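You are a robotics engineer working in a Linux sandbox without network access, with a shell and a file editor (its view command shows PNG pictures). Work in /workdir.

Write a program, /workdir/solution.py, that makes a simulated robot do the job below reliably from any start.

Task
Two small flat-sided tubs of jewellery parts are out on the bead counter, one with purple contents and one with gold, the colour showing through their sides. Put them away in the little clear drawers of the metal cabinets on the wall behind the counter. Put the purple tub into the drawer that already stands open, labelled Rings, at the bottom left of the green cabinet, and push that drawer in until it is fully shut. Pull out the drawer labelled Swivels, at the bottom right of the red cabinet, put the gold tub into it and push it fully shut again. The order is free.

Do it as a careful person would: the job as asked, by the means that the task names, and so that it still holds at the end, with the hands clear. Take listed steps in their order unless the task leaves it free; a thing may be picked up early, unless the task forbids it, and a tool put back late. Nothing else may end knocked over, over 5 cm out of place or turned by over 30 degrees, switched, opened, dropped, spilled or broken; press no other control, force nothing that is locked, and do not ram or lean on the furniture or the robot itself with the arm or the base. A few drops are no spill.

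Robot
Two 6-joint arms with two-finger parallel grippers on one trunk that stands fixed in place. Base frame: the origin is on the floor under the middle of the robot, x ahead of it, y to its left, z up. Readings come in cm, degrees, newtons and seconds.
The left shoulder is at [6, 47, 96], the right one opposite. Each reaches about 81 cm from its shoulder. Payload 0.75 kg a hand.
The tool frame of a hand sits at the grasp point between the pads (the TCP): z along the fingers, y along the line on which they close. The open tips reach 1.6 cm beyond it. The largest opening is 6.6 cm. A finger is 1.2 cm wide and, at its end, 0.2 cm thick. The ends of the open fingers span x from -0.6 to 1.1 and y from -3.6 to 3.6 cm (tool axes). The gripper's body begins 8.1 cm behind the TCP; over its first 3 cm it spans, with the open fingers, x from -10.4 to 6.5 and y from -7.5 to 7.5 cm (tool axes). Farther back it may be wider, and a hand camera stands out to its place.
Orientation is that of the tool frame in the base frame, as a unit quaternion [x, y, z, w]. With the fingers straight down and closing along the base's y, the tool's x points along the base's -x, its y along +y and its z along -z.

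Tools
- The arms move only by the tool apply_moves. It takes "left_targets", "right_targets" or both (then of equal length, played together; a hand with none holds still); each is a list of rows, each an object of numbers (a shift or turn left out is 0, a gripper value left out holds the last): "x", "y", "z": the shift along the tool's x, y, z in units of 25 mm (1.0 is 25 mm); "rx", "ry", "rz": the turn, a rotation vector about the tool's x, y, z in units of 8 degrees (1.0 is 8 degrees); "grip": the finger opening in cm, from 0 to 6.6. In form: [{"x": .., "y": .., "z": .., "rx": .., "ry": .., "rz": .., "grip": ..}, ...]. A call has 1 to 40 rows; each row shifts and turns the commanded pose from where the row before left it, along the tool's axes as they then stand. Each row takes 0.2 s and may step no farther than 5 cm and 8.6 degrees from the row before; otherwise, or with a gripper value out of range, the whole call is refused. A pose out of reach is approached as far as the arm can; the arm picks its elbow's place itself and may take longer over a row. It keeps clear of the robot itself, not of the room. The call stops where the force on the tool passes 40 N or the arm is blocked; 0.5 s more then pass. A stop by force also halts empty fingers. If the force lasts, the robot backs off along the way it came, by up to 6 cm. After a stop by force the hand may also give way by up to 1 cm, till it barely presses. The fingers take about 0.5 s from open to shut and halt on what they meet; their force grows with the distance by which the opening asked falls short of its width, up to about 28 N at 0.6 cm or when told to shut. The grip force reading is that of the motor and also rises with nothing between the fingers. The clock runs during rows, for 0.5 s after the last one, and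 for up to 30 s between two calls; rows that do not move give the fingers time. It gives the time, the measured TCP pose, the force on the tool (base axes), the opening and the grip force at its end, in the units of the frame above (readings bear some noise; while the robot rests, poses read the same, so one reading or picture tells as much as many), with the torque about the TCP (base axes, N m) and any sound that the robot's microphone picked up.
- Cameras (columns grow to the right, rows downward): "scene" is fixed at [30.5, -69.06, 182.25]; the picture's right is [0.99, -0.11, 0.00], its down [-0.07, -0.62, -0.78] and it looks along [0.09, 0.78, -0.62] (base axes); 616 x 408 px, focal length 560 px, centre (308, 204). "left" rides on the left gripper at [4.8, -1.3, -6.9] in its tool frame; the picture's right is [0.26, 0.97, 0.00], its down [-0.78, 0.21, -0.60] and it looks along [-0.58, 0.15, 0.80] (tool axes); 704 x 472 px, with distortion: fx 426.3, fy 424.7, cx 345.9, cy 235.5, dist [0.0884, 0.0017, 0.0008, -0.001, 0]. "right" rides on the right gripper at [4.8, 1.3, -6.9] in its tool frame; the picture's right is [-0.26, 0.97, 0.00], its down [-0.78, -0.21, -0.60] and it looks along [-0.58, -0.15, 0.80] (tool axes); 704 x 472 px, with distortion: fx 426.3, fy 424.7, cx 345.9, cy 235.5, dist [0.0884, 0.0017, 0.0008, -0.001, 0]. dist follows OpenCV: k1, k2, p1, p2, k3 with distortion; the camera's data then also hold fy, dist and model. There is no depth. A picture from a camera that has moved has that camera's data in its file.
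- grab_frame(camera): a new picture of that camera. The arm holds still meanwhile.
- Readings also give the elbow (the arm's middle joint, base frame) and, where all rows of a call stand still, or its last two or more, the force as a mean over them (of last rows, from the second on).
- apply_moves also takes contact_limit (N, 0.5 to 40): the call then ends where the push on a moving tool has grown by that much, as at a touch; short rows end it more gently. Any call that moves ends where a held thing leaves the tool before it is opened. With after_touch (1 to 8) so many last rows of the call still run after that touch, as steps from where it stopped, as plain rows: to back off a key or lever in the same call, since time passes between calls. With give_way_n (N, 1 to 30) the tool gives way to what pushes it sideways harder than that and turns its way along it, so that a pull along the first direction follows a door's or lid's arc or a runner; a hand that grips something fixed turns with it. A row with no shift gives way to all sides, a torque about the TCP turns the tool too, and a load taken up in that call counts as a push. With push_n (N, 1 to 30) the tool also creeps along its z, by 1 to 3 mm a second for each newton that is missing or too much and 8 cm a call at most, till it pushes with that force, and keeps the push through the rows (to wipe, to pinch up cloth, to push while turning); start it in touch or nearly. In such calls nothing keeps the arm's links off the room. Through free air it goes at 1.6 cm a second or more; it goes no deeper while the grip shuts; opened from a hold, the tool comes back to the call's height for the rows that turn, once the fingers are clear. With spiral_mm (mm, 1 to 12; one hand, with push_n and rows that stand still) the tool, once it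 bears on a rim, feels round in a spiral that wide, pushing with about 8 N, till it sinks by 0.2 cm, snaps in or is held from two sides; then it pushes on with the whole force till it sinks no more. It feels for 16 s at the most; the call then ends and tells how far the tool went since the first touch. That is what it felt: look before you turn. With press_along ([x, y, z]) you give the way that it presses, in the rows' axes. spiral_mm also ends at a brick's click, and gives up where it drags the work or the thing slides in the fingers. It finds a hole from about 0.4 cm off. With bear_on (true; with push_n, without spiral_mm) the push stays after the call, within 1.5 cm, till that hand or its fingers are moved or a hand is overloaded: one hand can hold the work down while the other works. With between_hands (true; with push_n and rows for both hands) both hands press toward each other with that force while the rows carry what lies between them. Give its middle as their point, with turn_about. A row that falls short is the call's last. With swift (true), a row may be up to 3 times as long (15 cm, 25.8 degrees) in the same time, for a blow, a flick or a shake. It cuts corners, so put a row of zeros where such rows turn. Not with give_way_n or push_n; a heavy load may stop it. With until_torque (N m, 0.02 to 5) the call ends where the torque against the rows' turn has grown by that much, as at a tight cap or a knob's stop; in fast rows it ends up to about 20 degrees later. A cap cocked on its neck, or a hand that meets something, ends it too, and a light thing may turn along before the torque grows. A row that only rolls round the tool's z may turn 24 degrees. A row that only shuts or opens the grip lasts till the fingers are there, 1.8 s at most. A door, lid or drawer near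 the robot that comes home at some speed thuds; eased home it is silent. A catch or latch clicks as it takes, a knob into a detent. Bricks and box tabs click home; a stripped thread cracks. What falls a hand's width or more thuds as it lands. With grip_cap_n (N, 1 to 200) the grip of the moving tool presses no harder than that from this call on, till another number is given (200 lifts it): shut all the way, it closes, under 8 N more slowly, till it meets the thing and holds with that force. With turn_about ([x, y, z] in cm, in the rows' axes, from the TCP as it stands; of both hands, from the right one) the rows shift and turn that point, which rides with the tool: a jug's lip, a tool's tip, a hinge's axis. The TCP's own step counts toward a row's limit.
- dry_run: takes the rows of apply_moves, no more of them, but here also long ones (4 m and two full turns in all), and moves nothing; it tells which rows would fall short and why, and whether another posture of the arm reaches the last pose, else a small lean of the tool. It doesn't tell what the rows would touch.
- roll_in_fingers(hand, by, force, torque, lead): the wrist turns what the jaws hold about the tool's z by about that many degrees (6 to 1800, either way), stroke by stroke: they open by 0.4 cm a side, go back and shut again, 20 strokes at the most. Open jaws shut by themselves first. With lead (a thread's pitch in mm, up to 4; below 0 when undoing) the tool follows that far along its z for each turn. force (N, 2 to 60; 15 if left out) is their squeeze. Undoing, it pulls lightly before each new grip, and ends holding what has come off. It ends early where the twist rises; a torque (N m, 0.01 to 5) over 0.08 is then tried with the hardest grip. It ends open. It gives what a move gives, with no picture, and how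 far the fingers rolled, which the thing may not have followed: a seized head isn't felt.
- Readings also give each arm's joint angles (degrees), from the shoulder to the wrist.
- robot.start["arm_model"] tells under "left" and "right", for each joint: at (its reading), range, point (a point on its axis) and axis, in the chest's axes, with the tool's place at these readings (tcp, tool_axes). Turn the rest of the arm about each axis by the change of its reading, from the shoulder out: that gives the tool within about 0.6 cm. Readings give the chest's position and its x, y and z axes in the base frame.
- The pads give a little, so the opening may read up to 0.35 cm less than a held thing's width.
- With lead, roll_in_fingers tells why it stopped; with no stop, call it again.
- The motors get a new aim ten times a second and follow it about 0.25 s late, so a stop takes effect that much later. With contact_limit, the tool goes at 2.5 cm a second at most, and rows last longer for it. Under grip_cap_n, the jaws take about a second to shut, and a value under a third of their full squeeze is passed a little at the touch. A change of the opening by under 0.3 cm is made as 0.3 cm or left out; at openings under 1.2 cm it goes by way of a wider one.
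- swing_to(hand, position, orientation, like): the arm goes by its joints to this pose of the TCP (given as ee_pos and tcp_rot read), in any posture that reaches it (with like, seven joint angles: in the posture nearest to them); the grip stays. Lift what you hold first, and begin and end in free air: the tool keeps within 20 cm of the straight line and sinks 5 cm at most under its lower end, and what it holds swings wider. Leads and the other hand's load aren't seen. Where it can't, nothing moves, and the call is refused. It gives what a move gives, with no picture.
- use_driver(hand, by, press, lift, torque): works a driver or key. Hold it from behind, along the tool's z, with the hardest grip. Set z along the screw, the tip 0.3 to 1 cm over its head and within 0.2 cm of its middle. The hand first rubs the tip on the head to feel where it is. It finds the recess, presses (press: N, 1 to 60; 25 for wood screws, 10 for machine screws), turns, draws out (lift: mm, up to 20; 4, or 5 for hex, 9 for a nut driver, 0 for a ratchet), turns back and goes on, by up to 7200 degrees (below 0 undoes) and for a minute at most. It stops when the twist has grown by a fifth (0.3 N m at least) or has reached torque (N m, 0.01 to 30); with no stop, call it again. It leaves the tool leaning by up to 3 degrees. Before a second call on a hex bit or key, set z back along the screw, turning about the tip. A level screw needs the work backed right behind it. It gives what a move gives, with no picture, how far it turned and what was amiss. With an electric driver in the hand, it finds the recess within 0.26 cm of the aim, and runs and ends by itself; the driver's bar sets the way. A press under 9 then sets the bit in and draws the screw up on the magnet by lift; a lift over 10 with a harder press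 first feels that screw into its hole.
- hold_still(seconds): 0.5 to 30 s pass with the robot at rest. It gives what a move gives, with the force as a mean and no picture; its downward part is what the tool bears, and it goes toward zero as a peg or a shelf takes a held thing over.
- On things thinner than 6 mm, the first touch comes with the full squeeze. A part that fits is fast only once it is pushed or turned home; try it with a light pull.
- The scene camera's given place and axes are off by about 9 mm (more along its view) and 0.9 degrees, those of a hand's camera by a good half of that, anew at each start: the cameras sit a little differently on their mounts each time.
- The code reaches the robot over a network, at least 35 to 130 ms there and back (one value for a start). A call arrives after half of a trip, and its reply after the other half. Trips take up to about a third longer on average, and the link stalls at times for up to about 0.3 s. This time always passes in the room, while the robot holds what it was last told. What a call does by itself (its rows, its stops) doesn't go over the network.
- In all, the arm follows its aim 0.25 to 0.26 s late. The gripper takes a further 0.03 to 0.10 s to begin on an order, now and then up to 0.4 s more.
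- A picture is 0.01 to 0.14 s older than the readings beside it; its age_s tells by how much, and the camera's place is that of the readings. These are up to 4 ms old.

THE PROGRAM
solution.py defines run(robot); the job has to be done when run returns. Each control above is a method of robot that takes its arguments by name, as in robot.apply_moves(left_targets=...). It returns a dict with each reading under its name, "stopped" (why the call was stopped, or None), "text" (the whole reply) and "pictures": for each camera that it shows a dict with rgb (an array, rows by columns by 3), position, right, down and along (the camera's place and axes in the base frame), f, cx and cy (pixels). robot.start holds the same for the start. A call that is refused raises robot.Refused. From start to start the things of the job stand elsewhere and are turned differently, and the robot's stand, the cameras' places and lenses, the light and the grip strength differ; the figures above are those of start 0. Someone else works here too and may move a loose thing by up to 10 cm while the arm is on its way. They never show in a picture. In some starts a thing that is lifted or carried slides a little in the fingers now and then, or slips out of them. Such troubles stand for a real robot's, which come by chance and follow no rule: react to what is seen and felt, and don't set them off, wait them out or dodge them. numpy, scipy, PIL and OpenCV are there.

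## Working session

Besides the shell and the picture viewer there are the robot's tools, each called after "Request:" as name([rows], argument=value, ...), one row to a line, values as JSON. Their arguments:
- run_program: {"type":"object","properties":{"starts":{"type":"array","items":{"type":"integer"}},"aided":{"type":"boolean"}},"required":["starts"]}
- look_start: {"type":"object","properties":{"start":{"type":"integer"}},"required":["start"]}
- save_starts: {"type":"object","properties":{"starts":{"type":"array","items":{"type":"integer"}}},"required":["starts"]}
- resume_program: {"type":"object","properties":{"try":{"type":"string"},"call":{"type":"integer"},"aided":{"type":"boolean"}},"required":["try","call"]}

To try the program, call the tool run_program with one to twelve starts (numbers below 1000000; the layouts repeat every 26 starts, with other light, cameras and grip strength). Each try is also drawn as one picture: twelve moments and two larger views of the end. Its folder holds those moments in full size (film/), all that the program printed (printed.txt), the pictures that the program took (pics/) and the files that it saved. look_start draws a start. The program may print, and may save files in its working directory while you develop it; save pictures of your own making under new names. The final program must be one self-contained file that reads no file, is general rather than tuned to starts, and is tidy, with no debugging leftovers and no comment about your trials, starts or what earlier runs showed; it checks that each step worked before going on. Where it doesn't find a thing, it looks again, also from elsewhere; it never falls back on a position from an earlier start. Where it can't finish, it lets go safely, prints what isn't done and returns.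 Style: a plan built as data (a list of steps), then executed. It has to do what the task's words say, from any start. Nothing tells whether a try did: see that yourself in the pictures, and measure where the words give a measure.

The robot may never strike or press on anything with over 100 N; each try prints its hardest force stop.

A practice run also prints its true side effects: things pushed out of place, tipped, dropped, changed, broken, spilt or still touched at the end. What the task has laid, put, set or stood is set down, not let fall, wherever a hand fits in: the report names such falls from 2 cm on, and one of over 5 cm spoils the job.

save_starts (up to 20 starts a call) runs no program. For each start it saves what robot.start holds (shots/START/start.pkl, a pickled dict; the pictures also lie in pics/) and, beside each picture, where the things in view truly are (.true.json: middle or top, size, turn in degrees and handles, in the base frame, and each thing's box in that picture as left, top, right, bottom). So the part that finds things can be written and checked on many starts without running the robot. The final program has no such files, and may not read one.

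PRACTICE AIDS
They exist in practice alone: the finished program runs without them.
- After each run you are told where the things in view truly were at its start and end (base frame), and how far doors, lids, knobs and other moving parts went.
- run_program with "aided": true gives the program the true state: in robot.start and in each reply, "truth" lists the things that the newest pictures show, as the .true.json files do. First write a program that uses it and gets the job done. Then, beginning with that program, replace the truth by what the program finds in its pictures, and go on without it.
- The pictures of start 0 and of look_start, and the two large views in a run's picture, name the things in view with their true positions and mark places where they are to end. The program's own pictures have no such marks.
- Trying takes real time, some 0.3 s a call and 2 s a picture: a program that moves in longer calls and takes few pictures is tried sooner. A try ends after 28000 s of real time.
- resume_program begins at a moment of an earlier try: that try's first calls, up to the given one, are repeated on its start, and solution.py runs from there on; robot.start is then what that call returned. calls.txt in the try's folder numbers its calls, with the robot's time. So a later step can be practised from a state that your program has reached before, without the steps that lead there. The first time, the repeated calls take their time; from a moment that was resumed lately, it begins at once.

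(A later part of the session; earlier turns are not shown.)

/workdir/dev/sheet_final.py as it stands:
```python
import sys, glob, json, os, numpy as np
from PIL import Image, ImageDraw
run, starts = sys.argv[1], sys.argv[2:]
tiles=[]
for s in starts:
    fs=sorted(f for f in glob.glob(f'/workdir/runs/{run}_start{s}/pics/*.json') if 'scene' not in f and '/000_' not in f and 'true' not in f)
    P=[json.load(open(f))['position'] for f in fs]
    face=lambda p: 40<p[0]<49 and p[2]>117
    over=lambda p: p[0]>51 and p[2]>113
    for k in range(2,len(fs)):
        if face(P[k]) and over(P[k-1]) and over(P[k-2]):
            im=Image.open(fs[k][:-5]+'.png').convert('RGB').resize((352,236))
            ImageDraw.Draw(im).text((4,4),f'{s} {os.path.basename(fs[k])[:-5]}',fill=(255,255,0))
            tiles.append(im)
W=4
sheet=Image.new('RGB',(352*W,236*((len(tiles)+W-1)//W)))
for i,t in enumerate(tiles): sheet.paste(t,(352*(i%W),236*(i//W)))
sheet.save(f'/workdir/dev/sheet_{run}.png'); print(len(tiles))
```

View /workdir/runs/044_start244948/pics/107_right.png

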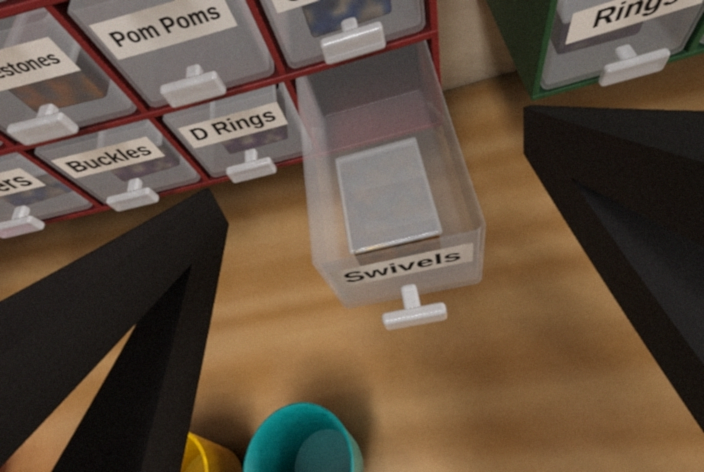

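Request:
run_program(starts=[520000,520003,520005,520008,520011,520014,520016,520017,520018,520024,520009,520022])

```text
start 520000: the program ran to its end; ended at 176 s after 100 calls; force stops 1, the hardest at 40 N; side effects: none; picture: runs/045_start520000/film.png
truly, at the start (base frame, cm): rings tub middle [39.1, 5.9, 87.4], turned 98.0 degrees; rings drawer middle [61.4, 12.2, 100.4], slid to 11.5 (shut 0.0, open 11.5); swivels drawer middle [72.9, 26.2, 100.4], slid to 0.0 (shut 0.0, open 11.5); swivels tub middle [31.3, 21.9, 87.4], turned -159.0 degrees; kettle lid middle [41.1, -18.5, 107.5], turned to -0.0 degrees (shut 0.0, open 82.0); kettle switch middle [31.3, -23.7, 89.8], turned to 0.0 degrees (shut 0.0, open 14.0); kettle middle [41.0, -21.3, 97.4], turned -90.0 degrees; portion cup middle [36.0, 37.8, 89.3], turned 0.0 degrees; portion cup middle [36.0, 46.8, 89.3], turned 0.0 degrees; drops tub middle [70.1, 34.4, 120.1], turned -92.0 degrees; tabs tub middle [70.1, 26.2, 113.5], turned -89.0 degrees; wheels tub middle [70.1, 34.4, 133.3], turned -89.0 degrees; kettle base middle [41.0, -18.2, 87.1], turned -90.0 degrees; nibs tub middle [70.1, 42.6, 126.7], turned -88.0 degrees; cones tub middle [70.1, 26.2, 106.9], turned -89.0 degrees; drops drawer middle [72.9, 34.4, 120.2], slid to 0.0 (shut 0.0, open 11.5)
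truly, at the end (base frame, cm): rings tub middle [71.8, 12.2, 100.3], turned 90.0 degrees; rings drawer middle [72.9, 12.2, 100.4], slid to -0.0 (shut 0.0, open 11.5); swivels drawer middle [72.9, 26.2, 100.4], slid to -0.0 (shut 0.0, open 11.5); swivels tub middle [71.2, 25.9, 100.3], turned 90.0 degrees; kettle lid middle [41.1, -18.5, 107.5], turned to -0.0 degrees (shut 0.0, open 82.0); portion cup middle [36.0, 46.8, 89.3], turned 0.0 degrees; portion cup middle [36.0, 37.8, 89.3], turned 0.0 degrees; kettle switch middle [31.3, -23.7, 89.8], turned to 0.0 degrees (shut 0.0, open 14.0); kettle middle [41.0, -21.3, 97.4], turned -90.0 degrees; nibs tub middle [70.1, 42.6, 126.7], turned -88.0 degrees; cords tub middle [70.1, 42.6, 113.5], turned -94.0 degrees; drops tub middle [70.1, 34.4, 120.1], turned -92.0 degrees; loops tub middle [70.1, 34.4, 113.5], turned -91.0 degrees; discs drawer middle [72.9, 42.6, 120.2], slid to 0.0 (shut 0.0, open 11.5); nibs drawer middle [72.9, 42.6, 126.8], slid to 0.0 (shut 0.0, open 11.5); cords drawer middle [72.9, 42.6, 113.6], slid to -0.0 (shut 0.0, open 11.5)
truly, parts that move: rings drawer slides from 0 (shut) to 115 (open) mm: 115 at the start, -0 to 115 on the way, -0 at the end; swivels drawer slides from 0 (shut) to 115 (open) mm: 0 at the start, 0 to 115 on the way, -0 at the end; kettle lid turns from 0 (shut) to 82 (open) degrees: -0 at the start, -0 to -0 on the way, -0 at the end; kettle switch turns from 0 (shut) to 14 (open) degrees: 0 at the start, 0 to 0 on the way, 0 at the end; drops drawer slides from 0 (shut) to 115 (open) mm: 0 at the start, 0 to 0 on the way, 0 at the end; snow drawer slides from 0 (shut) to 115 (open) mm: -0 at the start, -0 to -0 on the way, -0 at the end; wax drawer slides from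 0 (shut) to 115 (open) mm: 0 at the start, 0 to 0 on the way, 0 at the end; crowns drawer slides from 0 (shut) to 115 (open) mm: 0 at the start, 0 to 0 on the way, 0 at the end
Both tubs are put away and both drawers are shut.

start 520003: the program ran to its end; ended at 175 s after 97 calls; force stops 1, the hardest at 40 N; side effects: none; picture: runs/045_start520003/film.png
truly, at the start (base frame, cm): rings tub middle [40.9, -19.8, 87.4], turned 5.0 degrees; rings compartment top [59.6, -22.8, 98.8], turned -90.0 degrees; rings drawer middle [61.4, -22.8, 100.4], slid to 11.5 (shut 0.0, open 11.5); swivels drawer middle [72.9, -8.8, 100.4], slid to 0.0 (shut 0.0, open 11.5); swivels tub middle [32.5, -9.0, 87.4], turned -113.0 degrees; spare jar cap middle [38.0, 51.0, 94.1], turned -90.0 degrees; spare jar middle [38.0, 51.0, 90.2], turned -90.0 degrees; glass gravel jar cap middle [38.0, 63.0, 94.1], turned -90.0 degrees; sequin bowl middle [38.0, 38.8, 88.8], turned 0.0 degrees; glass gravel jar middle [38.0, 63.0, 90.2], turned -90.0 degrees; measuring jug middle [51.5, 65.0, 93.2], turned 0.0 degrees; bead jar cap middle [38.0, 75.0, 94.1], turned -90.0 degrees; kettle lid middle [41.1, -53.5, 107.5], turned to -0.0 degrees (shut 0.0, open 82.0); sequin spoon middle [36.0, 24.8, 86.7], turned 0.0 degrees; bead jar middle [38.0, 75.0, 90.2], turned -90.0 degrees; portion cup middle [36.0, 14.8, 89.3], turned 0.0 degrees
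truly, at the end (base frame, cm): rings drawer middle [72.9, -22.8, 100.4], slid to -0.0 (shut 0.0, open 11.5); swivels drawer middle [72.9, -8.8, 100.4], slid to -0.0 (shut 0.0, open 11.5); kettle lid middle [41.1, -53.5, 107.5], turned to -0.0 degrees (shut 0.0, open 82.0); spare jar cap middle [38.0, 51.0, 94.1], turned -90.0 degrees; spare jar middle [38.0, 51.0, 90.2], turned -90.0 degrees; glass gravel jar cap middle [38.0, 63.0, 94.1], turned -90.0 degrees; kettle middle [41.0, -56.3, 97.4], turned -90.0 degrees; sequin bowl middle [38.0, 38.8, 88.8], turned 0.0 degrees; glass gravel jar middle [38.0, 63.0, 90.2], turned -90.0 degrees; kettle base middle [41.0, -53.2, 87.1], turned -90.0 degrees; measuring jug middle [51.5, 65.0, 93.2], turned 0.0 degrees; bead jar cap middle [38.0, 75.0, 94.1], turned -90.0 degrees; sequin spoon middle [36.0, 24.8, 86.7], turned 0.0 degrees; bead jar middle [38.0, 75.0, 90.2], turned -90.0 degrees; fish tub middle [70.1, -31.0, 120.1], turned -89.0 degrees; boats drawer middle [72.9, -39.2, 120.2], slid to 0.0 (shut 0.0, open 11.5)
truly, parts that move: rings drawer slides from 0 (shut) to 115 (open) mm: 115 at the start, -0 to 115 on the way, -0 at the end; swivels drawer slides from 0 (shut) to 115 (open) mm: 0 at the start, 0 to 115 on the way, -0 at the end; kettle lid turns from 0 (shut) to 82 (open) degrees: -0 at the start, -0 to -0 on the way, -0 at the end; snow drawer slides from 0 (shut) to 115 (open) mm: -0 at the start, -0 to -0 on the way, -0 at the end; wax drawer slides from 0 (shut) to 115 (open) mm: 0 at the start, 0 to 0 on the way, 0 at the end; crowns drawer slides from 0 (shut) to 115 (open) mm: 0 at the start, 0 to 0 on the way, 0 at the end; suns drawer slides from 0 (shut) to 115 (open) mm: 0 at the start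, 0 to 0 on the way, 0 at the end; labels drawer slides from 0 (shut) to 115 (open) mm: 0 at the start, 0 to 0 on the way, 0 at the end
Both tubs are put away and both drawers are shut.

start 520005: the program ran to its end; ended at 192 s after 104 calls; force stops 0; side effects: none; picture: runs/045_start520005/film.png
truly, at the start (base frame, cm): rings tub middle [33.4, 15.2, 87.4], turned -124.0 degrees; rings compartment top [59.6, 12.2, 98.8], turned -90.0 degrees; rings drawer middle [61.4, 12.2, 100.4], slid to 11.5 (shut 0.0, open 11.5); swivels drawer middle [72.9, 26.2, 100.4], slid to 0.0 (shut 0.0, open 11.5); swivels tub middle [40.6, 26.1, 87.4], turned -91.0 degrees; kettle lid middle [41.1, -18.5, 107.5], turned to -0.0 degrees (shut 0.0, open 82.0); kettle switch middle [31.3, -23.7, 89.8], turned to 0.0 degrees (shut 0.0, open 14.0); kettle middle [41.0, -21.3, 97.4], turned -90.0 degrees; portion cup middle [45.5, 35.0, 89.3], turned 0.0 degrees; portion cup middle [45.5, 44.0, 89.3], turned 0.0 degrees; nibs tub middle [70.1, 42.6, 126.7], turned -88.0 degrees; kettle base middle [41.0, -18.2, 87.1], turned -90.0 degrees; drops drawer middle [72.9, 34.4, 120.2], slid to 0.0 (shut 0.0, open 11.5); letters drawer middle [72.9, 34.4, 126.8], slid to 0.0 (shut 0.0, open 11.5); bugles drawer middle [72.9, 26.2, 120.2], slid to -0.0 (shut 0.0, open 11.5); numbers drawer middle [72.9, 26.2, 126.8], slid to -0.0 (shut 0.0, open 11.5)
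truly, at the end (base frame, cm): rings tub middle [70.8, 11.9, 100.3], turned -82.0 degrees; rings drawer middle [72.9, 12.2, 100.4], slid to -0.0 (shut 0.0, open 11.5); swivels drawer middle [72.9, 26.2, 100.4], slid to -0.0 (shut 0.0, open 11.5); swivels tub middle [71.3, 26.2, 100.3], turned 92.0 degrees; kettle lid middle [41.1, -18.5, 107.5], turned to -0.0 degrees (shut 0.0, open 82.0); kettle switch middle [31.3, -23.7, 89.8], turned to 0.0 degrees (shut 0.0, open 14.0); kettle middle [41.0, -21.3, 97.4], turned -90.0 degrees; portion cup middle [45.5, 35.0, 89.3], turned 0.0 degrees; nibs tub middle [70.1, 42.6, 126.7], turned -88.0 degrees; discs drawer middle [72.9, 42.6, 120.2], slid to 0.0 (shut 0.0, open 11.5); nibs drawer middle [72.9, 42.6, 126.8], slid to 0.0 (shut 0.0, open 11.5); cords drawer middle [72.9, 42.6, 113.6], slid to -0.0 (shut 0.0, open 11.5); kettle base middle [41.0, -18.2, 87.1], turned -90.0 degrees; drops drawer middle [72.9, 34.4, 120.2], slid to 0.0 (shut 0.0, open 11.5); knobs drawer middle [72.9, 42.6, 133.4], slid to 0.0 (shut 0.0, open 11.5); letters drawer middle [72.9, 34.4, 126.8], slid to 0.0 (shut 0.0, open 11.5)
truly, parts that move: rings drawer slides from 0 (shut) to 115 (open) mm: 115 at the start, -0 to 115 on the way, -0 at the end; swivels drawer slides from 0 (shut) to 115 (open) mm: 0 at the start, 0 to 112 on the way, -0 at the end; kettle lid turns from 0 (shut) to 82 (open) degrees: -0 at the start, -0 to -0 on the way, -0 at the end; kettle switch turns from 0 (shut) to 14 (open) degrees: 0 at the start, 0 to 0 on the way, 0 at the end; drops drawer slides from 0 (shut) to 115 (open) mm: 0 at the start, 0 to 0 on the way, 0 at the end; letters drawer slides from 0 (shut) to 115 (open) mm: 0 at the start, 0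 to 0 on the way, 0 at the end; bugles drawer slides from 0 (shut) to 115 (open) mm: -0 at the start, -0 to -0 on the way, -0 at the end; numbers drawer slides from 0 (shut) to 115 (open) mm: -0 at the start, -0 to -0 on the way, -0 at the end
Both tubs are put away and both drawers are shut.

start 520008: the program ran to its end; ended at 178 s after 101 calls; force stops 0; side effects: none; picture: runs/045_start520008/film.png
truly, at the start (base frame, cm): rings tub middle [32.0, 14.2, 87.4], turned 178.0 degrees; rings compartment top [59.6, 17.2, 98.8], turned -90.0 degrees; rings drawer middle [61.4, 17.2, 100.4], slid to 11.5 (shut 0.0, open 11.5); swivels drawer middle [72.9, 31.2, 100.4], slid to 0.0 (shut 0.0, open 11.5); swivels tub middle [36.8, 24.7, 87.4], turned 34.0 degrees; kettle lid middle [41.1, -13.5, 107.5], turned to -0.0 degrees (shut 0.0, open 82.0); portion cup middle [39.3, 40.0, 89.3], turned 0.0 degrees; kettle middle [41.0, -16.3, 97.4], turned -90.0 degrees; portion cup middle [39.3, 49.0, 89.3], turned 0.0 degrees; bugles tub middle [70.1, 31.2, 120.1], turned -92.0 degrees; numbers tub middle [70.1, 31.2, 126.7], turned -87.0 degrees; drops tub middle [70.1, 39.4, 120.1], turned -92.0 degrees; tabs tub middle [70.1, 31.2, 113.5], turned -89.0 degrees; axles tub middle [70.1, 31.2, 133.3], turned -91.0 degrees; loops tub middle [70.1, 39.4, 113.5], turned -91.0 degrees; wheels tub middle [70.1, 39.4, 133.3], turned -89.0 degrees
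truly, at the end (base frame, cm): rings tub middle [70.8, 17.1, 100.3], turned 95.0 degrees; rings drawer middle [72.9, 17.2, 100.4], slid to -0.0 (shut 0.0, open 11.5); swivels drawer middle [72.9, 31.2, 100.4], slid to -0.0 (shut 0.0, open 11.5); swivels tub middle [71.6, 31.4, 100.3], turned -89.0 degrees; kettle lid middle [41.1, -13.5, 107.5], turned to -0.0 degrees (shut 0.0, open 82.0); nibs tub middle [70.1, 47.6, 126.7], turned -88.0 degrees; kettle switch middle [31.3, -18.7, 89.8], turned to 0.0 degrees (shut 0.0, open 14.0); cords tub middle [70.1, 47.6, 113.5], turned -94.0 degrees; drops tub middle [70.1, 39.4, 120.1], turned -92.0 degrees; loops tub middle [70.1, 39.4, 113.5], turned -91.0 degrees; kettle middle [41.0, -16.3, 97.4], turned -90.0 degrees; rhinestones tub middle [70.1, 47.6, 106.9], turned -92.0 degrees; wheels tub middle [70.1, 39.4, 133.3], turned -89.0 degrees; discs drawer middle [72.9, 47.6, 120.2], slid to 0.0 (shut 0.0, open 11.5); bugles tub middle [70.1, 31.2, 120.1], turned -92.0 degrees; nibs drawer middle [72.9, 47.6, 126.8], slid to 0.0 (shut 0.0, open 11.5)
truly, parts that move: rings drawer slides from 0 (shut) to 115 (open) mm: 115 at the start, -0 to 115 on the way, -0 at the end; swivels drawer slides from 0 (shut) to 115 (open) mm: 0 at the start, 0 to 114.7 on the way, -0 at the end; kettle lid turns from 0 (shut) to 82 (open) degrees: -0 at the start, -0 to -0 on the way, -0 at the end; snow drawer slides from 0 (shut) to 115 (open) mm: -0 at the start, -0 to -0 on the way, -0 at the end; wax drawer slides from 0 (shut) to 115 (open) mm: 0 at the start, 0 to 0 on the way, 0 at the end; crowns drawer slides from 0 (shut) to 115 (open) mm: 0 at the start, 0 to 0 on the way, 0 at the end; suns drawer slides from 0 (shut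) to 115 (open) mm: 0 at the start, 0 to 0 on the way, 0 at the end; labels drawer slides from 0 (shut) to 115 (open) mm: 0 at the start, 0 to 0 on the way, 0 at the end
Both tubs are put away and both drawers are shut.

start 520011: the program ran to its end; ended at 203 s after 108 calls; force stops 0; side effects: none; picture: runs/045_start520011/film.png
truly, at the start (base frame, cm): rings tub middle [30.4, -16.0, 87.4], turned 86.0 degrees; rings compartment top [59.6, -22.8, 98.8], turned -90.0 degrees; rings drawer middle [61.4, -22.8, 100.4], slid to 11.5 (shut 0.0, open 11.5); swivels drawer middle [72.9, -8.8, 100.4], slid to 0.0 (shut 0.0, open 11.5); swivels tub middle [27.8, -8.0, 87.4], turned 162.0 degrees; spare jar cap middle [38.0, 51.0, 94.1], turned -90.0 degrees; spare jar middle [38.0, 51.0, 90.2], turned -90.0 degrees; glass gravel jar cap middle [38.0, 63.0, 94.1], turned -90.0 degrees; glass gravel jar middle [38.0, 63.0, 90.2], turned -90.0 degrees; measuring jug middle [51.5, 65.0, 93.2], turned 0.0 degrees; bead jar cap middle [38.0, 75.0, 94.1], turned -90.0 degrees; sequin bowl middle [50.3, 33.0, 88.8], turned 0.0 degrees; kettle lid middle [41.1, -53.5, 107.5], turned to -0.0 degrees (shut 0.0, open 82.0); bead jar middle [38.0, 75.0, 90.2], turned -90.0 degrees; suckers tub middle [70.1, -22.8, 126.7], turned -95.0 degrees; cameos tub middle [70.1, 32.2, 113.5], turned -89.0 degrees
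truly, at the end (base frame, cm): rings tub middle [71.2, -22.7, 100.3], turned -89.0 degrees; rings compartment top [71.1, -22.8, 98.8], turned -90.0 degrees; rings drawer middle [72.9, -22.8, 100.4], slid to -0.0 (shut 0.0, open 11.5); swivels drawer middle [72.9, -8.8, 100.4], slid to -0.0 (shut 0.0, open 11.5); swivels tub middle [71.3, -8.7, 100.3], turned -89.0 degrees; kettle lid middle [41.1, -53.5, 107.5], turned to -0.0 degrees (shut 0.0, open 82.0); spare jar cap middle [38.0, 51.0, 94.1], turned -90.0 degrees; spare jar middle [38.0, 51.0, 90.2], turned -90.0 degrees; glass gravel jar cap middle [38.0, 63.0, 94.1], turned -90.0 degrees; kettle middle [41.0, -56.3, 97.4], turned -90.0 degrees; glass gravel jar middle [38.0, 63.0, 90.2], turned -90.0 degrees; kettle switch middle [31.3, -58.7, 89.8], turned to 0.0 degrees (shut 0.0, open 14.0); kettle base middle [41.0, -53.2, 87.1], turned -90.0 degrees; measuring jug middle [51.5, 65.0, 93.2], turned 0.0 degrees; bead jar cap middle [38.0, 75.0, 94.1], turned -90.0 degrees; sequin bowl middle [50.3, 33.0, 88.8], turned 0.0 degrees
truly, parts that move: rings drawer slides from 0 (shut) to 115 (open) mm: 115 at the start, -0 to 115 on the way, -0 at the end; swivels drawer slides from 0 (shut) to 115 (open) mm: 0 at the start, 0 to 115 on the way, -0 at the end; kettle lid turns from 0 (shut) to 82 (open) degrees: -0 at the start, -0 to -0 on the way, -0 at the end; snow drawer slides from 0 (shut) to 115 (open) mm: -0 at the start, -0 to -0 on the way, -0 at the end; wax drawer slides from 0 (shut) to 115 (open) mm: 0 at the start, 0 to 0 on the way, 0 at the end; crowns drawer slides from 0 (shut) to 115 (open) mm: 0 at the start, 0 to 0 on the way, 0 at the end; suns drawer slides from 0 (shut) to 115 (open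) mm: 0 at the start, 0 to 0 on the way, 0 at the end; labels drawer slides from 0 (shut) to 115 (open) mm: 0 at the start, 0 to 0 on the way, 0 at the end
Both tubs are put away and both drawers are shut.

start 520014: the program ran to its end; ended at 178 s after 104 calls; force stops 0; side effects: none; picture: runs/045_start520014/film.png
truly, at the start (base frame, cm): rings tub middle [33.9, -23.5, 87.4], turned 43.0 degrees; rings compartment top [59.6, -22.8, 98.8], turned -90.0 degrees; rings drawer middle [61.4, -22.8, 100.4], slid to 11.5 (shut 0.0, open 11.5); swivels drawer middle [72.9, -8.8, 100.4], slid to 0.0 (shut 0.0, open 11.5); swivels tub middle [40.1, -15.4, 87.4], turned -83.0 degrees; spare jar cap middle [38.0, 51.0, 94.1], turned -90.0 degrees; glass gravel jar cap middle [38.0, 63.0, 94.1], turned -90.0 degrees; spare jar middle [38.0, 51.0, 90.2], turned -90.0 degrees; kettle lid middle [41.1, -53.5, 107.5], turned to -0.0 degrees (shut 0.0, open 82.0); glass gravel jar middle [38.0, 63.0, 90.2], turned -90.0 degrees; measuring jug middle [51.5, 65.0, 93.2], turned 0.0 degrees; bead jar cap middle [38.0, 75.0, 94.1], turned -90.0 degrees; sequin bowl middle [49.6, 33.0, 88.8], turned 0.0 degrees; bead jar middle [38.0, 75.0, 90.2], turned -90.0 degrees; fish tub middle [70.1, -31.0, 120.1], turned -89.0 degrees; suckers tub middle [70.1, -22.8, 126.7], turned -95.0 degrees
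truly, at the end (base frame, cm): rings tub middle [70.6, -22.8, 100.3], turned 95.0 degrees; rings compartment top [71.1, -22.8, 98.8], turned -90.0 degrees; rings drawer middle [72.9, -22.8, 100.4], slid to -0.0 (shut 0.0, open 11.5); swivels drawer middle [72.9, -8.8, 100.4], slid to -0.0 (shut 0.0, open 11.5); kettle lid middle [41.1, -53.5, 107.5], turned to -0.0 degrees (shut 0.0, open 82.0); spare jar cap middle [38.0, 51.0, 94.1], turned -90.0 degrees; glass gravel jar cap middle [38.0, 63.0, 94.1], turned -90.0 degrees; spare jar middle [38.0, 51.0, 90.2], turned -90.0 degrees; kettle middle [41.0, -56.3, 97.4], turned -90.0 degrees; glass gravel jar middle [38.0, 63.0, 90.2], turned -90.0 degrees; kettle base middle [41.0, -53.2, 87.1], turned -90.0 degrees; measuring jug middle [51.5, 65.0, 93.2], turned 0.0 degrees; bead jar cap middle [38.0, 75.0, 94.1], turned -90.0 degrees; sequin bowl middle [49.6, 33.0, 88.8], turned 0.0 degrees; paws tub middle [70.1, -47.4, 126.7], turned -91.0 degrees; boats tub middle [70.1, -39.2, 120.1], turned -92.0 degrees
truly, parts that move: rings drawer slides from 0 (shut) to 115 (open) mm: 115 at the start, -0 to 115 on the way, -0 at the end; swivels drawer slides from 0 (shut) to 115 (open) mm: 0 at the start, 0 to 115 on the way, -0 at the end; kettle lid turns from 0 (shut) to 82 (open) degrees: -0 at the start, -0 to -0 on the way, -0 at the end; snow drawer slides from 0 (shut) to 115 (open) mm: -0 at the start, -0 to -0 on the way, -0 at the end; wax drawer slides from 0 (shut) to 115 (open) mm: 0 at the start, 0 to 0 on the way, 0 at the end; suns drawer slides from 0 (shut) to 115 (open) mm: 0 at the start, 0 to 0 on the way, 0 at the end; crowns drawer slides from 0 (shut) to 115 (open) mm: 0 at the start, 0 to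 0 on the way, 0 at the end; labels drawer slides from 0 (shut) to 115 (open) mm: 0 at the start, 0 to 0 on the way, 0 at the end
Both tubs are put away and both drawers are shut.

start 520016: the program ran to its end; ended at 243 s after 142 calls; force stops 0; side effects: none; picture: runs/045_start520016/film.png
truly, at the start (base frame, cm): rings tub middle [26.7, 6.8, 87.4], turned -48.0 degrees; rings compartment top [59.6, 7.2, 98.8], turned -90.0 degrees; rings drawer middle [61.4, 7.2, 100.4], slid to 11.5 (shut 0.0, open 11.5); swivels drawer middle [72.9, 21.2, 100.4], slid to 0.0 (shut 0.0, open 11.5); swivels tub middle [35.4, 22.9, 87.4], turned 86.0 degrees; kettle lid middle [41.1, -23.5, 107.5], turned to -0.0 degrees (shut 0.0, open 82.0); kettle middle [41.0, -26.3, 97.4], turned -90.0 degrees; kettle base middle [41.0, -23.2, 87.1], turned -90.0 degrees; portion cup middle [48.2, 30.0, 89.3], turned 0.0 degrees; seals tub middle [70.1, -33.8, 113.5], turned -87.0 degrees; coins tub middle [70.1, -33.8, 106.9], turned -92.0 degrees; portion cup middle [48.2, 39.0, 89.3], turned 0.0 degrees; fins tub middle [70.1, -33.8, 126.7], turned -92.0 degrees; bugles tub middle [70.1, 21.2, 120.1], turned -92.0 degrees; numbers tub middle [70.1, 21.2, 126.7], turned -87.0 degrees; drops tub middle [70.1, 29.4, 120.1], turned -92.0 degrees
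truly, at the end (base frame, cm): rings tub middle [71.5, 7.2, 100.3], turned -90.0 degrees; rings drawer middle [72.9, 7.2, 100.4], slid to -0.0 (shut 0.0, open 11.5); swivels drawer middle [72.9, 21.2, 100.4], slid to -0.0 (shut 0.0, open 11.5); swivels tub middle [71.3, 21.1, 100.3], turned 90.0 degrees; kettle lid middle [41.1, -23.5, 107.5], turned to -0.0 degrees (shut 0.0, open 82.0); kettle switch middle [31.3, -28.7, 89.8], turned to 0.0 degrees (shut 0.0, open 14.0); kettle middle [41.0, -26.3, 97.4], turned -90.0 degrees; kettle base middle [41.0, -23.2, 87.1], turned -90.0 degrees; cords tub middle [70.1, 37.6, 113.5], turned -94.0 degrees; portion cup middle [48.9, 30.9, 89.3], turned 4.0 degrees; chains drawer middle [72.9, 45.8, 113.6], slid to -0.0 (shut 0.0, open 11.5); rhinestones tub middle [70.1, 37.6, 106.9], turned -92.0 degrees; discs drawer middle [72.9, 37.6, 120.2], slid to 0.0 (shut 0.0, open 11.5); drops tub middle [70.1, 29.4, 120.1], turned -92.0 degrees; nibs drawer middle [72.9, 37.6, 126.8], slid to 0.0 (shut 0.0, open 11.5); cords drawer middle [72.9, 37.6, 113.6], slid to -0.0 (shut 0.0, open 11.5)
truly, parts that move: rings drawer slides from 0 (shut) to 115 (open) mm: 115 at the start, -0 to 115 on the way, -0 at the end; swivels drawer slides from 0 (shut) to 115 (open) mm: 0 at the start, 0 to 113.6 on the way, -0 at the end; kettle lid turns from 0 (shut) to 82 (open) degrees: -0 at the start, -0 to -0 on the way, -0 at the end; snow drawer slides from 0 (shut) to 115 (open) mm: -0 at the start, -0 to -0 on the way, -0 at the end; wax drawer slides from 0 (shut) to 115 (open) mm: 0 at the start, 0 to 0 on the way, 0 at the end; crowns drawer slides from 0 (shut) to 115 (open) mm: 0 at the start, 0 to 0 on the way, 0 at the end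; suns drawer slides from 0 (shut) to 115 (open) mm: 0 at the start, 0 to 0 on the way, 0 at the end; labels drawer slides from 0 (shut) to 115 (open) mm: 0 at the start, 0 to 0 on the way, 0 at the end
Trying to put the gold tub into the Swivels drawer: the tub slipped out of the fingers.
Both tubs are put away and both drawers are shut.

start 520017: the program ran to its end; ended at 185 s after 103 calls; force stops 0; side effects: none; picture: runs/045_start520017/film.png
truly, at the start (base frame, cm): rings tub middle [30.3, 0.7, 87.4], turned 64.0 degrees; rings compartment top [59.6, 7.2, 98.8], turned -90.0 degrees; rings drawer middle [61.4, 7.2, 100.4], slid to 11.5 (shut 0.0, open 11.5); swivels drawer middle [72.9, 21.2, 100.4], slid to 0.0 (shut 0.0, open 11.5); swivels tub middle [29.6, 8.9, 87.4], turned -118.0 degrees; kettle lid middle [41.1, -23.5, 107.5], turned to -0.0 degrees (shut 0.0, open 82.0); kettle middle [41.0, -26.3, 97.4], turned -90.0 degrees; portion cup middle [47.1, 39.0, 89.3], turned 0.0 degrees; sequin spoon middle [47.1, 49.0, 86.7], turned 0.0 degrees; portion cup middle [47.1, 30.0, 89.3], turned 0.0 degrees; sequin bowl middle [49.1, 63.0, 88.8], turned 0.0 degrees; kettle base middle [41.0, -23.2, 87.1], turned -90.0 degrees; chains tub middle [70.1, 45.8, 113.5], turned -92.0 degrees; tubes tub middle [70.1, 45.8, 120.1], turned -91.0 degrees; lockets tub middle [70.1, 54.0, 113.5], turned -88.0 degrees; spare jar cap middle [38.0, 81.0, 94.1], turned -90.0 degrees
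truly, at the end (base frame, cm): rings tub middle [69.5, 7.3, 100.3], turned 84.0 degrees; rings drawer middle [72.9, 7.2, 100.4], slid to -0.0 (shut 0.0, open 11.5); swivels drawer middle [72.9, 21.2, 100.4], slid to -0.0 (shut 0.0, open 11.5); swivels tub middle [70.6, 21.3, 100.3], turned -98.0 degrees; kettle lid middle [41.1, -23.5, 107.5], turned to -0.0 degrees (shut 0.0, open 82.0); kettle middle [41.0, -26.3, 97.4], turned -90.0 degrees; portion cup middle [47.1, 39.0, 89.3], turned 0.0 degrees; tubes tub middle [70.1, 45.8, 120.1], turned -91.0 degrees; sequin spoon middle [47.1, 49.0, 86.7], turned 0.0 degrees; staples tub middle [70.1, 45.8, 126.7], turned -93.0 degrees; chains tub middle [70.1, 45.8, 113.5], turned -92.0 degrees; tacks tub middle [70.1, 54.0, 126.7], turned -92.0 degrees; kettle base middle [41.0, -23.2, 87.1], turned -90.0 degrees; portion cup middle [47.1, 30.0, 89.3], turned 0.0 degrees; lockets tub middle [70.1, 54.0, 113.5], turned -88.0 degrees; nibs tub middle [70.1, 37.6, 126.7], turned -88.0 degrees
truly, parts that move: rings drawer slides from 0 (shut) to 115 (open) mm: 115 at the start, -0 to 115 on the way, -0 at the end; swivels drawer slides from 0 (shut) to 115 (open) mm: 0 at the start, 0 to 115 on the way, -0 at the end; kettle lid turns from 0 (shut) to 82 (open) degrees: -0 at the start, -0 to -0 on the way, -0 at the end; snow drawer slides from 0 (shut) to 115 (open) mm: -0 at the start, -0 to -0 on the way, -0 at the end; wax drawer slides from 0 (shut) to 115 (open) mm: 0 at the start, 0 to 0 on the way, 0 at the end; crowns drawer slides from 0 (shut) to 115 (open) mm: 0 at the start, 0 to 0 on the way, 0 at the end; suns drawer slides from 0 (shut) to 115 (open) mm: 0 at the start, 0 to 0 on the way, 0 at the end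; links drawer slides from 0 (shut) to 115 (open) mm: 0 at the start, 0 to 0 on the way, 0 at the end
Both tubs are put away and both drawers are shut.

start 520018: the program ran to its end; ended at 203 s after 115 calls; force stops 3, the hardest at 40 N; side effects: none; picture: runs/045_start520018/film.png
truly, at the start (base frame, cm): rings tub middle [29.4, -15.7, 87.4], turned 170.0 degrees; rings compartment top [59.6, -12.8, 98.8], turned -90.0 degrees; rings drawer middle [61.4, -12.8, 100.4], slid to 11.5 (shut 0.0, open 11.5); swivels drawer middle [72.9, 1.2, 100.4], slid to 0.0 (shut 0.0, open 11.5); swivels tub middle [34.9, -6.0, 87.4], turned -103.0 degrees; swivels compartment top [71.1, 1.2, 98.8], turned -90.0 degrees; kettle lid middle [41.1, -43.5, 107.5], turned to -0.0 degrees (shut 0.0, open 82.0); kettle middle [41.0, -46.3, 97.4], turned -90.0 degrees; kettle switch middle [31.3, -48.7, 89.8], turned to 0.0 degrees (shut 0.0, open 14.0); spare jar cap middle [38.0, 61.0, 94.1], turned -90.0 degrees; spare jar middle [38.0, 61.0, 90.2], turned -90.0 degrees; kettle base middle [41.0, -43.2, 87.1], turned -90.0 degrees; sequin bowl middle [48.7, 43.0, 88.8], turned 0.0 degrees; glass gravel jar cap middle [38.0, 73.0, 94.1], turned -90.0 degrees; glass gravel jar middle [38.0, 73.0, 90.2], turned -90.0 degrees; sequin spoon middle [46.7, 29.0, 86.7], turned 0.0 degrees
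truly, at the end (base frame, cm): rings tub middle [70.7, -12.9, 100.3], turned -84.0 degrees; rings drawer middle [72.9, -12.8, 100.4], slid to -0.0 (shut 0.0, open 11.5); swivels drawer middle [72.9, 1.2, 100.4], slid to -0.0 (shut 0.0, open 11.5); swivels tub middle [71.8, 0.6, 100.3], turned -94.0 degrees; swivels compartment top [71.1, 1.2, 98.8], turned -90.0 degrees; kettle lid middle [41.1, -43.5, 107.5], turned to -0.0 degrees (shut 0.0, open 82.0); kettle middle [41.0, -46.3, 97.4], turned -90.0 degrees; spare jar cap middle [38.0, 61.0, 94.1], turned -90.0 degrees; kettle switch middle [31.3, -48.7, 89.8], turned to 0.0 degrees (shut 0.0, open 14.0); spare jar middle [38.0, 61.0, 90.2], turned -90.0 degrees; kettle base middle [41.0, -43.2, 87.1], turned -90.0 degrees; sequin bowl middle [48.7, 43.0, 88.8], turned 0.0 degrees; glass gravel jar cap middle [38.0, 73.0, 94.1], turned -90.0 degrees; moons tub middle [70.1, 42.2, 120.1], turned -93.0 degrees; washers tub middle [70.1, 42.2, 126.7], turned -91.0 degrees; berries tub middle [70.1, -45.6, 120.1], turned -87.0 degrees
truly, parts that move: rings drawer slides from 0 (shut) to 115 (open) mm: 115 at the start, -0 to 115 on the way, -0 at the end; swivels drawer slides from 0 (shut) to 115 (open) mm: 0 at the start, 0 to 115 on the way, -0 at the end; kettle lid turns from 0 (shut) to 82 (open) degrees: -0 at the start, -0 to -0 on the way, -0 at the end; kettle switch turns from 0 (shut) to 14 (open) degrees: 0 at the start, 0 to 0 on the way, 0 at the end; snow drawer slides from 0 (shut) to 115 (open) mm: -0 at the start, -0 to -0 on the way, -0 at the end; wax drawer slides from 0 (shut) to 115 (open) mm: 0 at the start, 0 to 0 on the way, 0 at the end; crowns drawer slides from 0 (shut) to 115 (open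) mm: 0 at the start, 0 to 0 on the way, 0 at the end; suns drawer slides from 0 (shut) to 115 (open) mm: 0 at the start, 0 to 0 on the way, 0 at the end
Both tubs are put away and both drawers are shut.

start 520024: the program ran to its end; ended at 209 s after 109 calls; force stops 1, the hardest at 40 N; side effects: none; picture: runs/045_start520024/film.png
truly, at the start (base frame, cm): rings tub middle [36.6, -18.8, 87.4], turned -92.0 degrees; rings drawer middle [61.4, -12.8, 100.4], slid to 11.5 (shut 0.0, open 11.5); swivels drawer middle [72.9, 1.2, 100.4], slid to 0.0 (shut 0.0, open 11.5); swivels tub middle [39.1, -10.9, 87.4], turned 178.0 degrees; swivels compartment top [71.1, 1.2, 98.8], turned -90.0 degrees; kettle lid middle [41.1, -43.5, 107.5], turned to -0.0 degrees (shut 0.0, open 82.0); kettle middle [41.0, -46.3, 97.4], turned -90.0 degrees; kettle switch middle [31.3, -48.7, 89.8], turned to 0.0 degrees (shut 0.0, open 14.0); spare jar cap middle [38.0, 61.0, 94.1], turned -90.0 degrees; sequin bowl middle [42.4, 43.0, 88.8], turned 0.0 degrees; spare jar middle [38.0, 61.0, 90.2], turned -90.0 degrees; kettle base middle [41.0, -43.2, 87.1], turned -90.0 degrees; glass gravel jar cap middle [38.0, 73.0, 94.1], turned -90.0 degrees; sequin spoon middle [40.4, 29.0, 86.7], turned 0.0 degrees; glass gravel jar middle [38.0, 73.0, 90.2], turned -90.0 degrees; portion cup middle [40.4, 19.0, 89.3], turned 0.0 degrees
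truly, at the end (base frame, cm): rings tub middle [71.1, -12.7, 100.3], turned 92.0 degrees; rings drawer middle [72.9, -12.8, 100.4], slid to -0.0 (shut 0.0, open 11.5); swivels drawer middle [72.9, 1.2, 100.4], slid to -0.0 (shut 0.0, open 11.5); swivels tub middle [71.6, 1.6, 100.3], turned -84.0 degrees; swivels compartment top [71.1, 1.2, 98.8], turned -90.0 degrees; kettle lid middle [41.1, -43.5, 107.5], turned to -0.0 degrees (shut 0.0, open 82.0); kettle middle [41.0, -46.3, 97.4], turned -90.0 degrees; spare jar cap middle [38.0, 61.0, 94.1], turned -90.0 degrees; kettle switch middle [31.3, -48.7, 89.8], turned to 0.0 degrees (shut 0.0, open 14.0); sequin bowl middle [42.4, 43.0, 88.8], turned 0.0 degrees; spare jar middle [38.0, 61.0, 90.2], turned -90.0 degrees; kettle base middle [41.0, -43.2, 87.1], turned -90.0 degrees; glass gravel jar cap middle [38.0, 73.0, 94.1], turned -90.0 degrees; moons tub middle [70.1, 42.2, 120.1], turned -93.0 degrees; washers tub middle [70.1, 42.2, 126.7], turned -91.0 degrees; cameos tub middle [70.1, 42.2, 113.5], turned -89.0 degrees
truly, parts that move: rings drawer slides from 0 (shut) to 115 (open) mm: 115 at the start, -0 to 115 on the way, -0 at the end; swivels drawer slides from 0 (shut) to 115 (open) mm: 0 at the start, 0 to 115 on the way, -0 at the end; kettle lid turns from 0 (shut) to 82 (open) degrees: -0 at the start, -0 to -0 on the way, -0 at the end; kettle switch turns from 0 (shut) to 14 (open) degrees: 0 at the start, 0 to 0 on the way, 0 at the end; snow drawer slides from 0 (shut) to 115 (open) mm: -0 at the start, -0 to -0 on the way, -0 at the end; wax drawer slides from 0 (shut) to 115 (open) mm: 0 at the start, 0 to 0 on the way, 0 at the end; crowns drawer slides from 0 (shut) to 115 (open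) mm: 0 at the start, 0 to 0 on the way, 0 at the end; suns drawer slides from 0 (shut) to 115 (open) mm: 0 at the start, 0 to 0 on the way, 0 at the end
Both tubs are put away and both drawers are shut.

start 520009: the program ran to its end; ended at 197 s after 102 calls; force stops 0; side effects: none; picture: runs/045_start520009/film.png
truly, at the start (base frame, cm): rings tub middle [41.2, -3.5, 87.4], turned -92.0 degrees; rings compartment top [59.6, 2.2, 98.8], turned -90.0 degrees; rings drawer middle [61.4, 2.2, 100.4], slid to 11.5 (shut 0.0, open 11.5); swivels drawer middle [72.9, 16.2, 100.4], slid to 0.0 (shut 0.0, open 11.5); swivels tub middle [32.9, 10.1, 87.4], turned 137.0 degrees; kettle lid middle [41.1, -28.5, 107.5], turned to -0.0 degrees (shut 0.0, open 82.0); kettle middle [41.0, -31.3, 97.4], turned -90.0 degrees; kettle switch middle [31.3, -33.7, 89.8], turned to 0.0 degrees (shut 0.0, open 14.0); portion cup middle [41.8, 34.0, 89.3], turned 0.0 degrees; sequin spoon middle [41.8, 44.0, 86.7], turned 0.0 degrees; sequin bowl middle [43.8, 58.0, 88.8], turned 0.0 degrees; kettle base middle [41.0, -28.2, 87.1], turned -90.0 degrees; portion cup middle [41.8, 25.0, 89.3], turned 0.0 degrees; spare jar cap middle [38.0, 76.0, 94.1], turned -90.0 degrees; spare jar middle [38.0, 76.0, 90.2], turned -90.0 degrees; seals tub middle [70.1, -38.8, 113.5], turned -87.0 degrees
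truly, at the end (base frame, cm): rings tub middle [71.3, 1.8, 100.3], turned -94.0 degrees; rings compartment top [71.1, 2.2, 98.8], turned -90.0 degrees; rings drawer middle [72.9, 2.2, 100.4], slid to -0.0 (shut 0.0, open 11.5); swivels drawer middle [72.9, 16.2, 100.4], slid to -0.0 (shut 0.0, open 11.5); swivels tub middle [70.7, 16.2, 100.3], turned 95.0 degrees; swivels compartment top [71.1, 16.2, 98.8], turned -90.0 degrees; kettle lid middle [41.1, -28.5, 107.5], turned to -0.0 degrees (shut 0.0, open 82.0); kettle middle [41.0, -31.3, 97.4], turned -90.0 degrees; kettle switch middle [31.3, -33.7, 89.8], turned to 0.0 degrees (shut 0.0, open 14.0); kettle base middle [41.0, -28.2, 87.1], turned -90.0 degrees; portion cup middle [41.8, 25.0, 89.3], turned 0.0 degrees; nibs tub middle [70.1, 32.6, 126.7], turned -88.0 degrees; seals tub middle [70.1, -38.8, 113.5], turned -87.0 degrees; cords tub middle [70.1, 32.6, 113.5], turned -94.0 degrees; chains drawer middle [72.9, 40.8, 113.6], slid to -0.0 (shut 0.0, open 11.5); coins tub middle [70.1, -38.8, 106.9], turned -92.0 degrees
truly, parts that move: rings drawer slides from 0 (shut) to 115 (open) mm: 115 at the start, -0 to 115 on the way, -0 at the end; swivels drawer slides from 0 (shut) to 115 (open) mm: 0 at the start, 0 to 115 on the way, -0 at the end; kettle lid turns from 0 (shut) to 82 (open) degrees: -0 at the start, -0 to -0 on the way, -0 at the end; kettle switch turns from 0 (shut) to 14 (open) degrees: 0 at the start, 0 to 0 on the way, 0 at the end; snow drawer slides from 0 (shut) to 115 (open) mm: -0 at the start, -0 to -0 on the way, -0 at the end; wax drawer slides from 0 (shut) to 115 (open) mm: 0 at the start, 0 to 0 on the way, 0 at the end; crowns drawer slides from 0 (shut) to 115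 (open) mm: 0 at the start, 0 to 0 on the way, 0 at the end; suns drawer slides from 0 (shut) to 115 (open) mm: 0 at the start, 0 to 0 on the way, 0 at the end
Both tubs are put away and both drawers are shut.

start 520022: the program ran to its end; ended at 297 s after 153 calls; force stops 0; side effects: none; picture: runs/045_start520022/film.png
truly, at the start (base frame, cm): rings tub middle [28.7, 2.6, 87.4], turned 171.0 degrees; rings compartment top [59.6, -2.8, 98.8], turned -90.0 degrees; rings drawer middle [61.4, -2.8, 100.4], slid to 11.5 (shut 0.0, open 11.5); swivels drawer middle [72.9, 11.2, 100.4], slid to 0.0 (shut 0.0, open 11.5); swivels tub middle [36.1, 7.2, 87.4], turned 13.0 degrees; kettle lid middle [41.1, -33.5, 107.5], turned to -0.0 degrees (shut 0.0, open 82.0); kettle middle [41.0, -36.3, 97.4], turned -90.0 degrees; kettle switch middle [31.3, -38.7, 89.8], turned to 0.0 degrees (shut 0.0, open 14.0); sequin bowl middle [38.0, 55.8, 88.8], turned 0.0 degrees; sequin spoon middle [36.0, 41.8, 86.7], turned 0.0 degrees; portion cup middle [36.0, 31.8, 89.3], turned 0.0 degrees; spare jar cap middle [38.0, 71.0, 94.1], turned -90.0 degrees; kettle base middle [41.0, -33.2, 87.1], turned -90.0 degrees; spare jar middle [38.0, 71.0, 90.2], turned -90.0 degrees; portion cup middle [36.0, 22.8, 89.3], turned 0.0 degrees; glass gravel jar cap middle [38.0, 83.0, 94.1], turned -90.0 degrees
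truly, at the end (base frame, cm): rings tub middle [72.6, -2.5, 100.3], turned -84.0 degrees; rings drawer middle [72.9, -2.8, 100.4], slid to -0.0 (shut 0.0, open 11.5); swivels drawer middle [72.9, 11.2, 100.4], slid to -0.0 (shut 0.0, open 11.5); swivels tub middle [71.8, 11.0, 100.3], turned 90.0 degrees; swivels compartment top [71.1, 11.2, 98.8], turned -90.0 degrees; kettle middle [41.0, -36.3, 97.4], turned -90.0 degrees; sequin bowl middle [38.0, 55.8, 88.8], turned 0.0 degrees; sequin spoon middle [36.0, 41.8, 86.7], turned 0.0 degrees; spare jar cap middle [38.0, 71.0, 94.1], turned -90.0 degrees; portion cup middle [36.0, 31.8, 89.3], turned 0.0 degrees; spare jar middle [38.0, 71.0, 90.2], turned -90.0 degrees; portion cup middle [36.0, 22.8, 89.3], turned 0.0 degrees; cubes drawer middle [72.9, 44.0, 120.2], slid to 0.0 (shut 0.0, open 11.5); moons drawer middle [72.9, 52.2, 120.2], slid to 0.0 (shut 0.0, open 11.5); coins tub middle [70.1, -43.8, 106.9], turned -92.0 degrees; tacks drawer middle [72.9, 44.0, 126.8], slid to 0.0 (shut 0.0, open 11.5)
truly, parts that move: rings drawer slides from 0 (shut) to 115 (open) mm: 115 at the start, -0 to 115 on the way, -0 at the end; swivels drawer slides from 0 (shut) to 115 (open) mm: 0 at the start, 0 to 114.9 on the way, -0 at the end; kettle lid turns from 0 (shut) to 82 (open) degrees: -0 at the start, -0 to -0 on the way, -0 at the end; kettle switch turns from 0 (shut) to 14 (open) degrees: 0 at the start, 0 to 0 on the way, 0 at the end; snow drawer slides from 0 (shut) to 115 (open) mm: -0 at the start, -0 to -0 on the way, -0 at the end; wax drawer slides from 0 (shut) to 115 (open) mm: 0 at the start, 0 to 0 on the way, 0 at the end; suns drawer slides from 0 (shut) to 115 (open) mm: 0 at the start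, 0 to 0 on the way, 0 at the end; labels drawer slides from 0 (shut) to 115 (open) mm: 0 at the start, 0 to 0 on the way, 0 at the end
Trying to put the gold tub into the Swivels drawer: the tub slipped out of the fingers.
Both tubs are put away and both drawers are shut.
```

```bash
cd /workdir; python dev/sheet_final.py 045 520003 520014 520016 520022; head -5 runs/045_start520018/calls.txt; grep -n -i -E "stop|force" runs/045_start520018/calls.txt | head; echo; cat runs/045_start520018/calls.txt | cut -c1-150
```

```text
8
1 0.1 s grab_frame
2 15.7 s grab_frame
3 24.2 s apply_moves
4 24.2 s grab_frame
5 27.4 s apply_moves

1 0.1 s grab_frame
2 15.7 s grab_frame
3 24.2 s apply_moves
4 24.2 s grab_frame
5 27.4 s apply_moves
6 31.5 s apply_moves
7 31.5 s grab_frame
8 34.9 s apply_moves
9 35.0 s grab_frame
10 36.5 s apply_moves
11 37.3 s apply_moves
12 38.8 s apply_moves
13 40.4 s apply_moves
14 42.0 s apply_moves
15 42.0 s grab_frame
16 46.6 s apply_moves
17 46.7 s grab_frame
18 49.7 s apply_moves
19 50.5 s apply_moves
20 50.6 s grab_frame
21 53.1 s apply_moves
22 53.2 s grab_frame
23 55.3 s apply_moves
24 56.7 s apply_moves
25 57.7 s apply_moves
26 59.2 s apply_moves
27 60.2 s apply_moves
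28 62.0 s apply_moves
29 62.1 s grab_frame
30 65.1 s apply_moves
31 65.1 s grab_frame
32 68.4 s apply_moves
33 69.6 s apply_moves
34 71.0 s apply_moves
35 75.6 s apply_moves
36 78.8 s apply_moves
37 80.4 s apply_moves
38 81.5 s apply_moves
39 81.6 s grab_frame
40 84.7 s apply_moves
41 87.9 s apply_moves
42 93.1 s apply_moves
43 93.1 s grab_frame
44 97.1 s apply_moves
45 98.9 s apply_moves
46 99.0 s grab_frame
47 102.4 s apply_moves
48 103.2 s apply_moves
49 103.3 s grab_frame
50 104.8 s apply_moves
51 105.6 s apply_moves
52 106.4 s apply_moves
53 108.1 s apply_moves
54 111.3 s apply_moves
55 112.7 s apply_moves
56 113.7 s apply_moves
57 114.9 s apply_moves
58 116.5 s apply_moves
59 118.2 s apply_moves
60 118.3 s grab_frame
61 120.3 s grab_frame
62 122.2 s apply_moves
63 122.2 s grab_frame
64 125.8 s apply_moves
65 128.4 s apply_moves
66 128.5 s grab_frame
67 131.8 s apply_moves
68 133.1 s apply_moves
69 133.8 s apply_moves
70 134.6 s apply_moves
71 134.7 s grab_frame
72 136.3 s apply_moves
73 137.3 s apply_moves
74 138.1 s apply_moves
75 138.8 s apply_moves
76 140.3 s apply_moves
77 141.9 s apply_moves
78 143.4 s apply_moves
79 143.5 s grab_frame
80 146.4 s apply_moves
81 146.5 s grab_frame
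82 149.5 s apply_moves
83 150.5 s apply_moves
84 150.6 s grab_frame
85 153.3 s apply_moves
86 153.4 s grab_frame
87 155.3 s apply_moves
88 156.1 s apply_moves
89 157.4 s apply_moves
90 158.4 s apply_moves
91 160.0 s apply_moves
92 161.0 s apply_moves
93 162.2 s apply_moves
94 162.2 s grab_frame
95 165.1 s apply_moves
96 165.2 s grab_frame
97 168.9 s apply_moves
98 170.2 s apply_moves
99 171.6 s apply_moves
100 172.4 s apply_moves
101 177.0 s apply_moves
102 180.5 s apply_moves
103 182.0 s apply_moves
104 183.2 s apply_moves
105 183.3 s grab_frame
106 186.3 s apply_moves
107 187.5 s apply_moves
108 188.2 s apply_moves
109 189.0 s apply_moves
110 192.6 s apply_moves
111 194.2 s apply_moves
112 195.6 s apply_moves
113 195.7 s grab_frame
114 199.2 s apply_moves
115 203.4 s apply_moves
```

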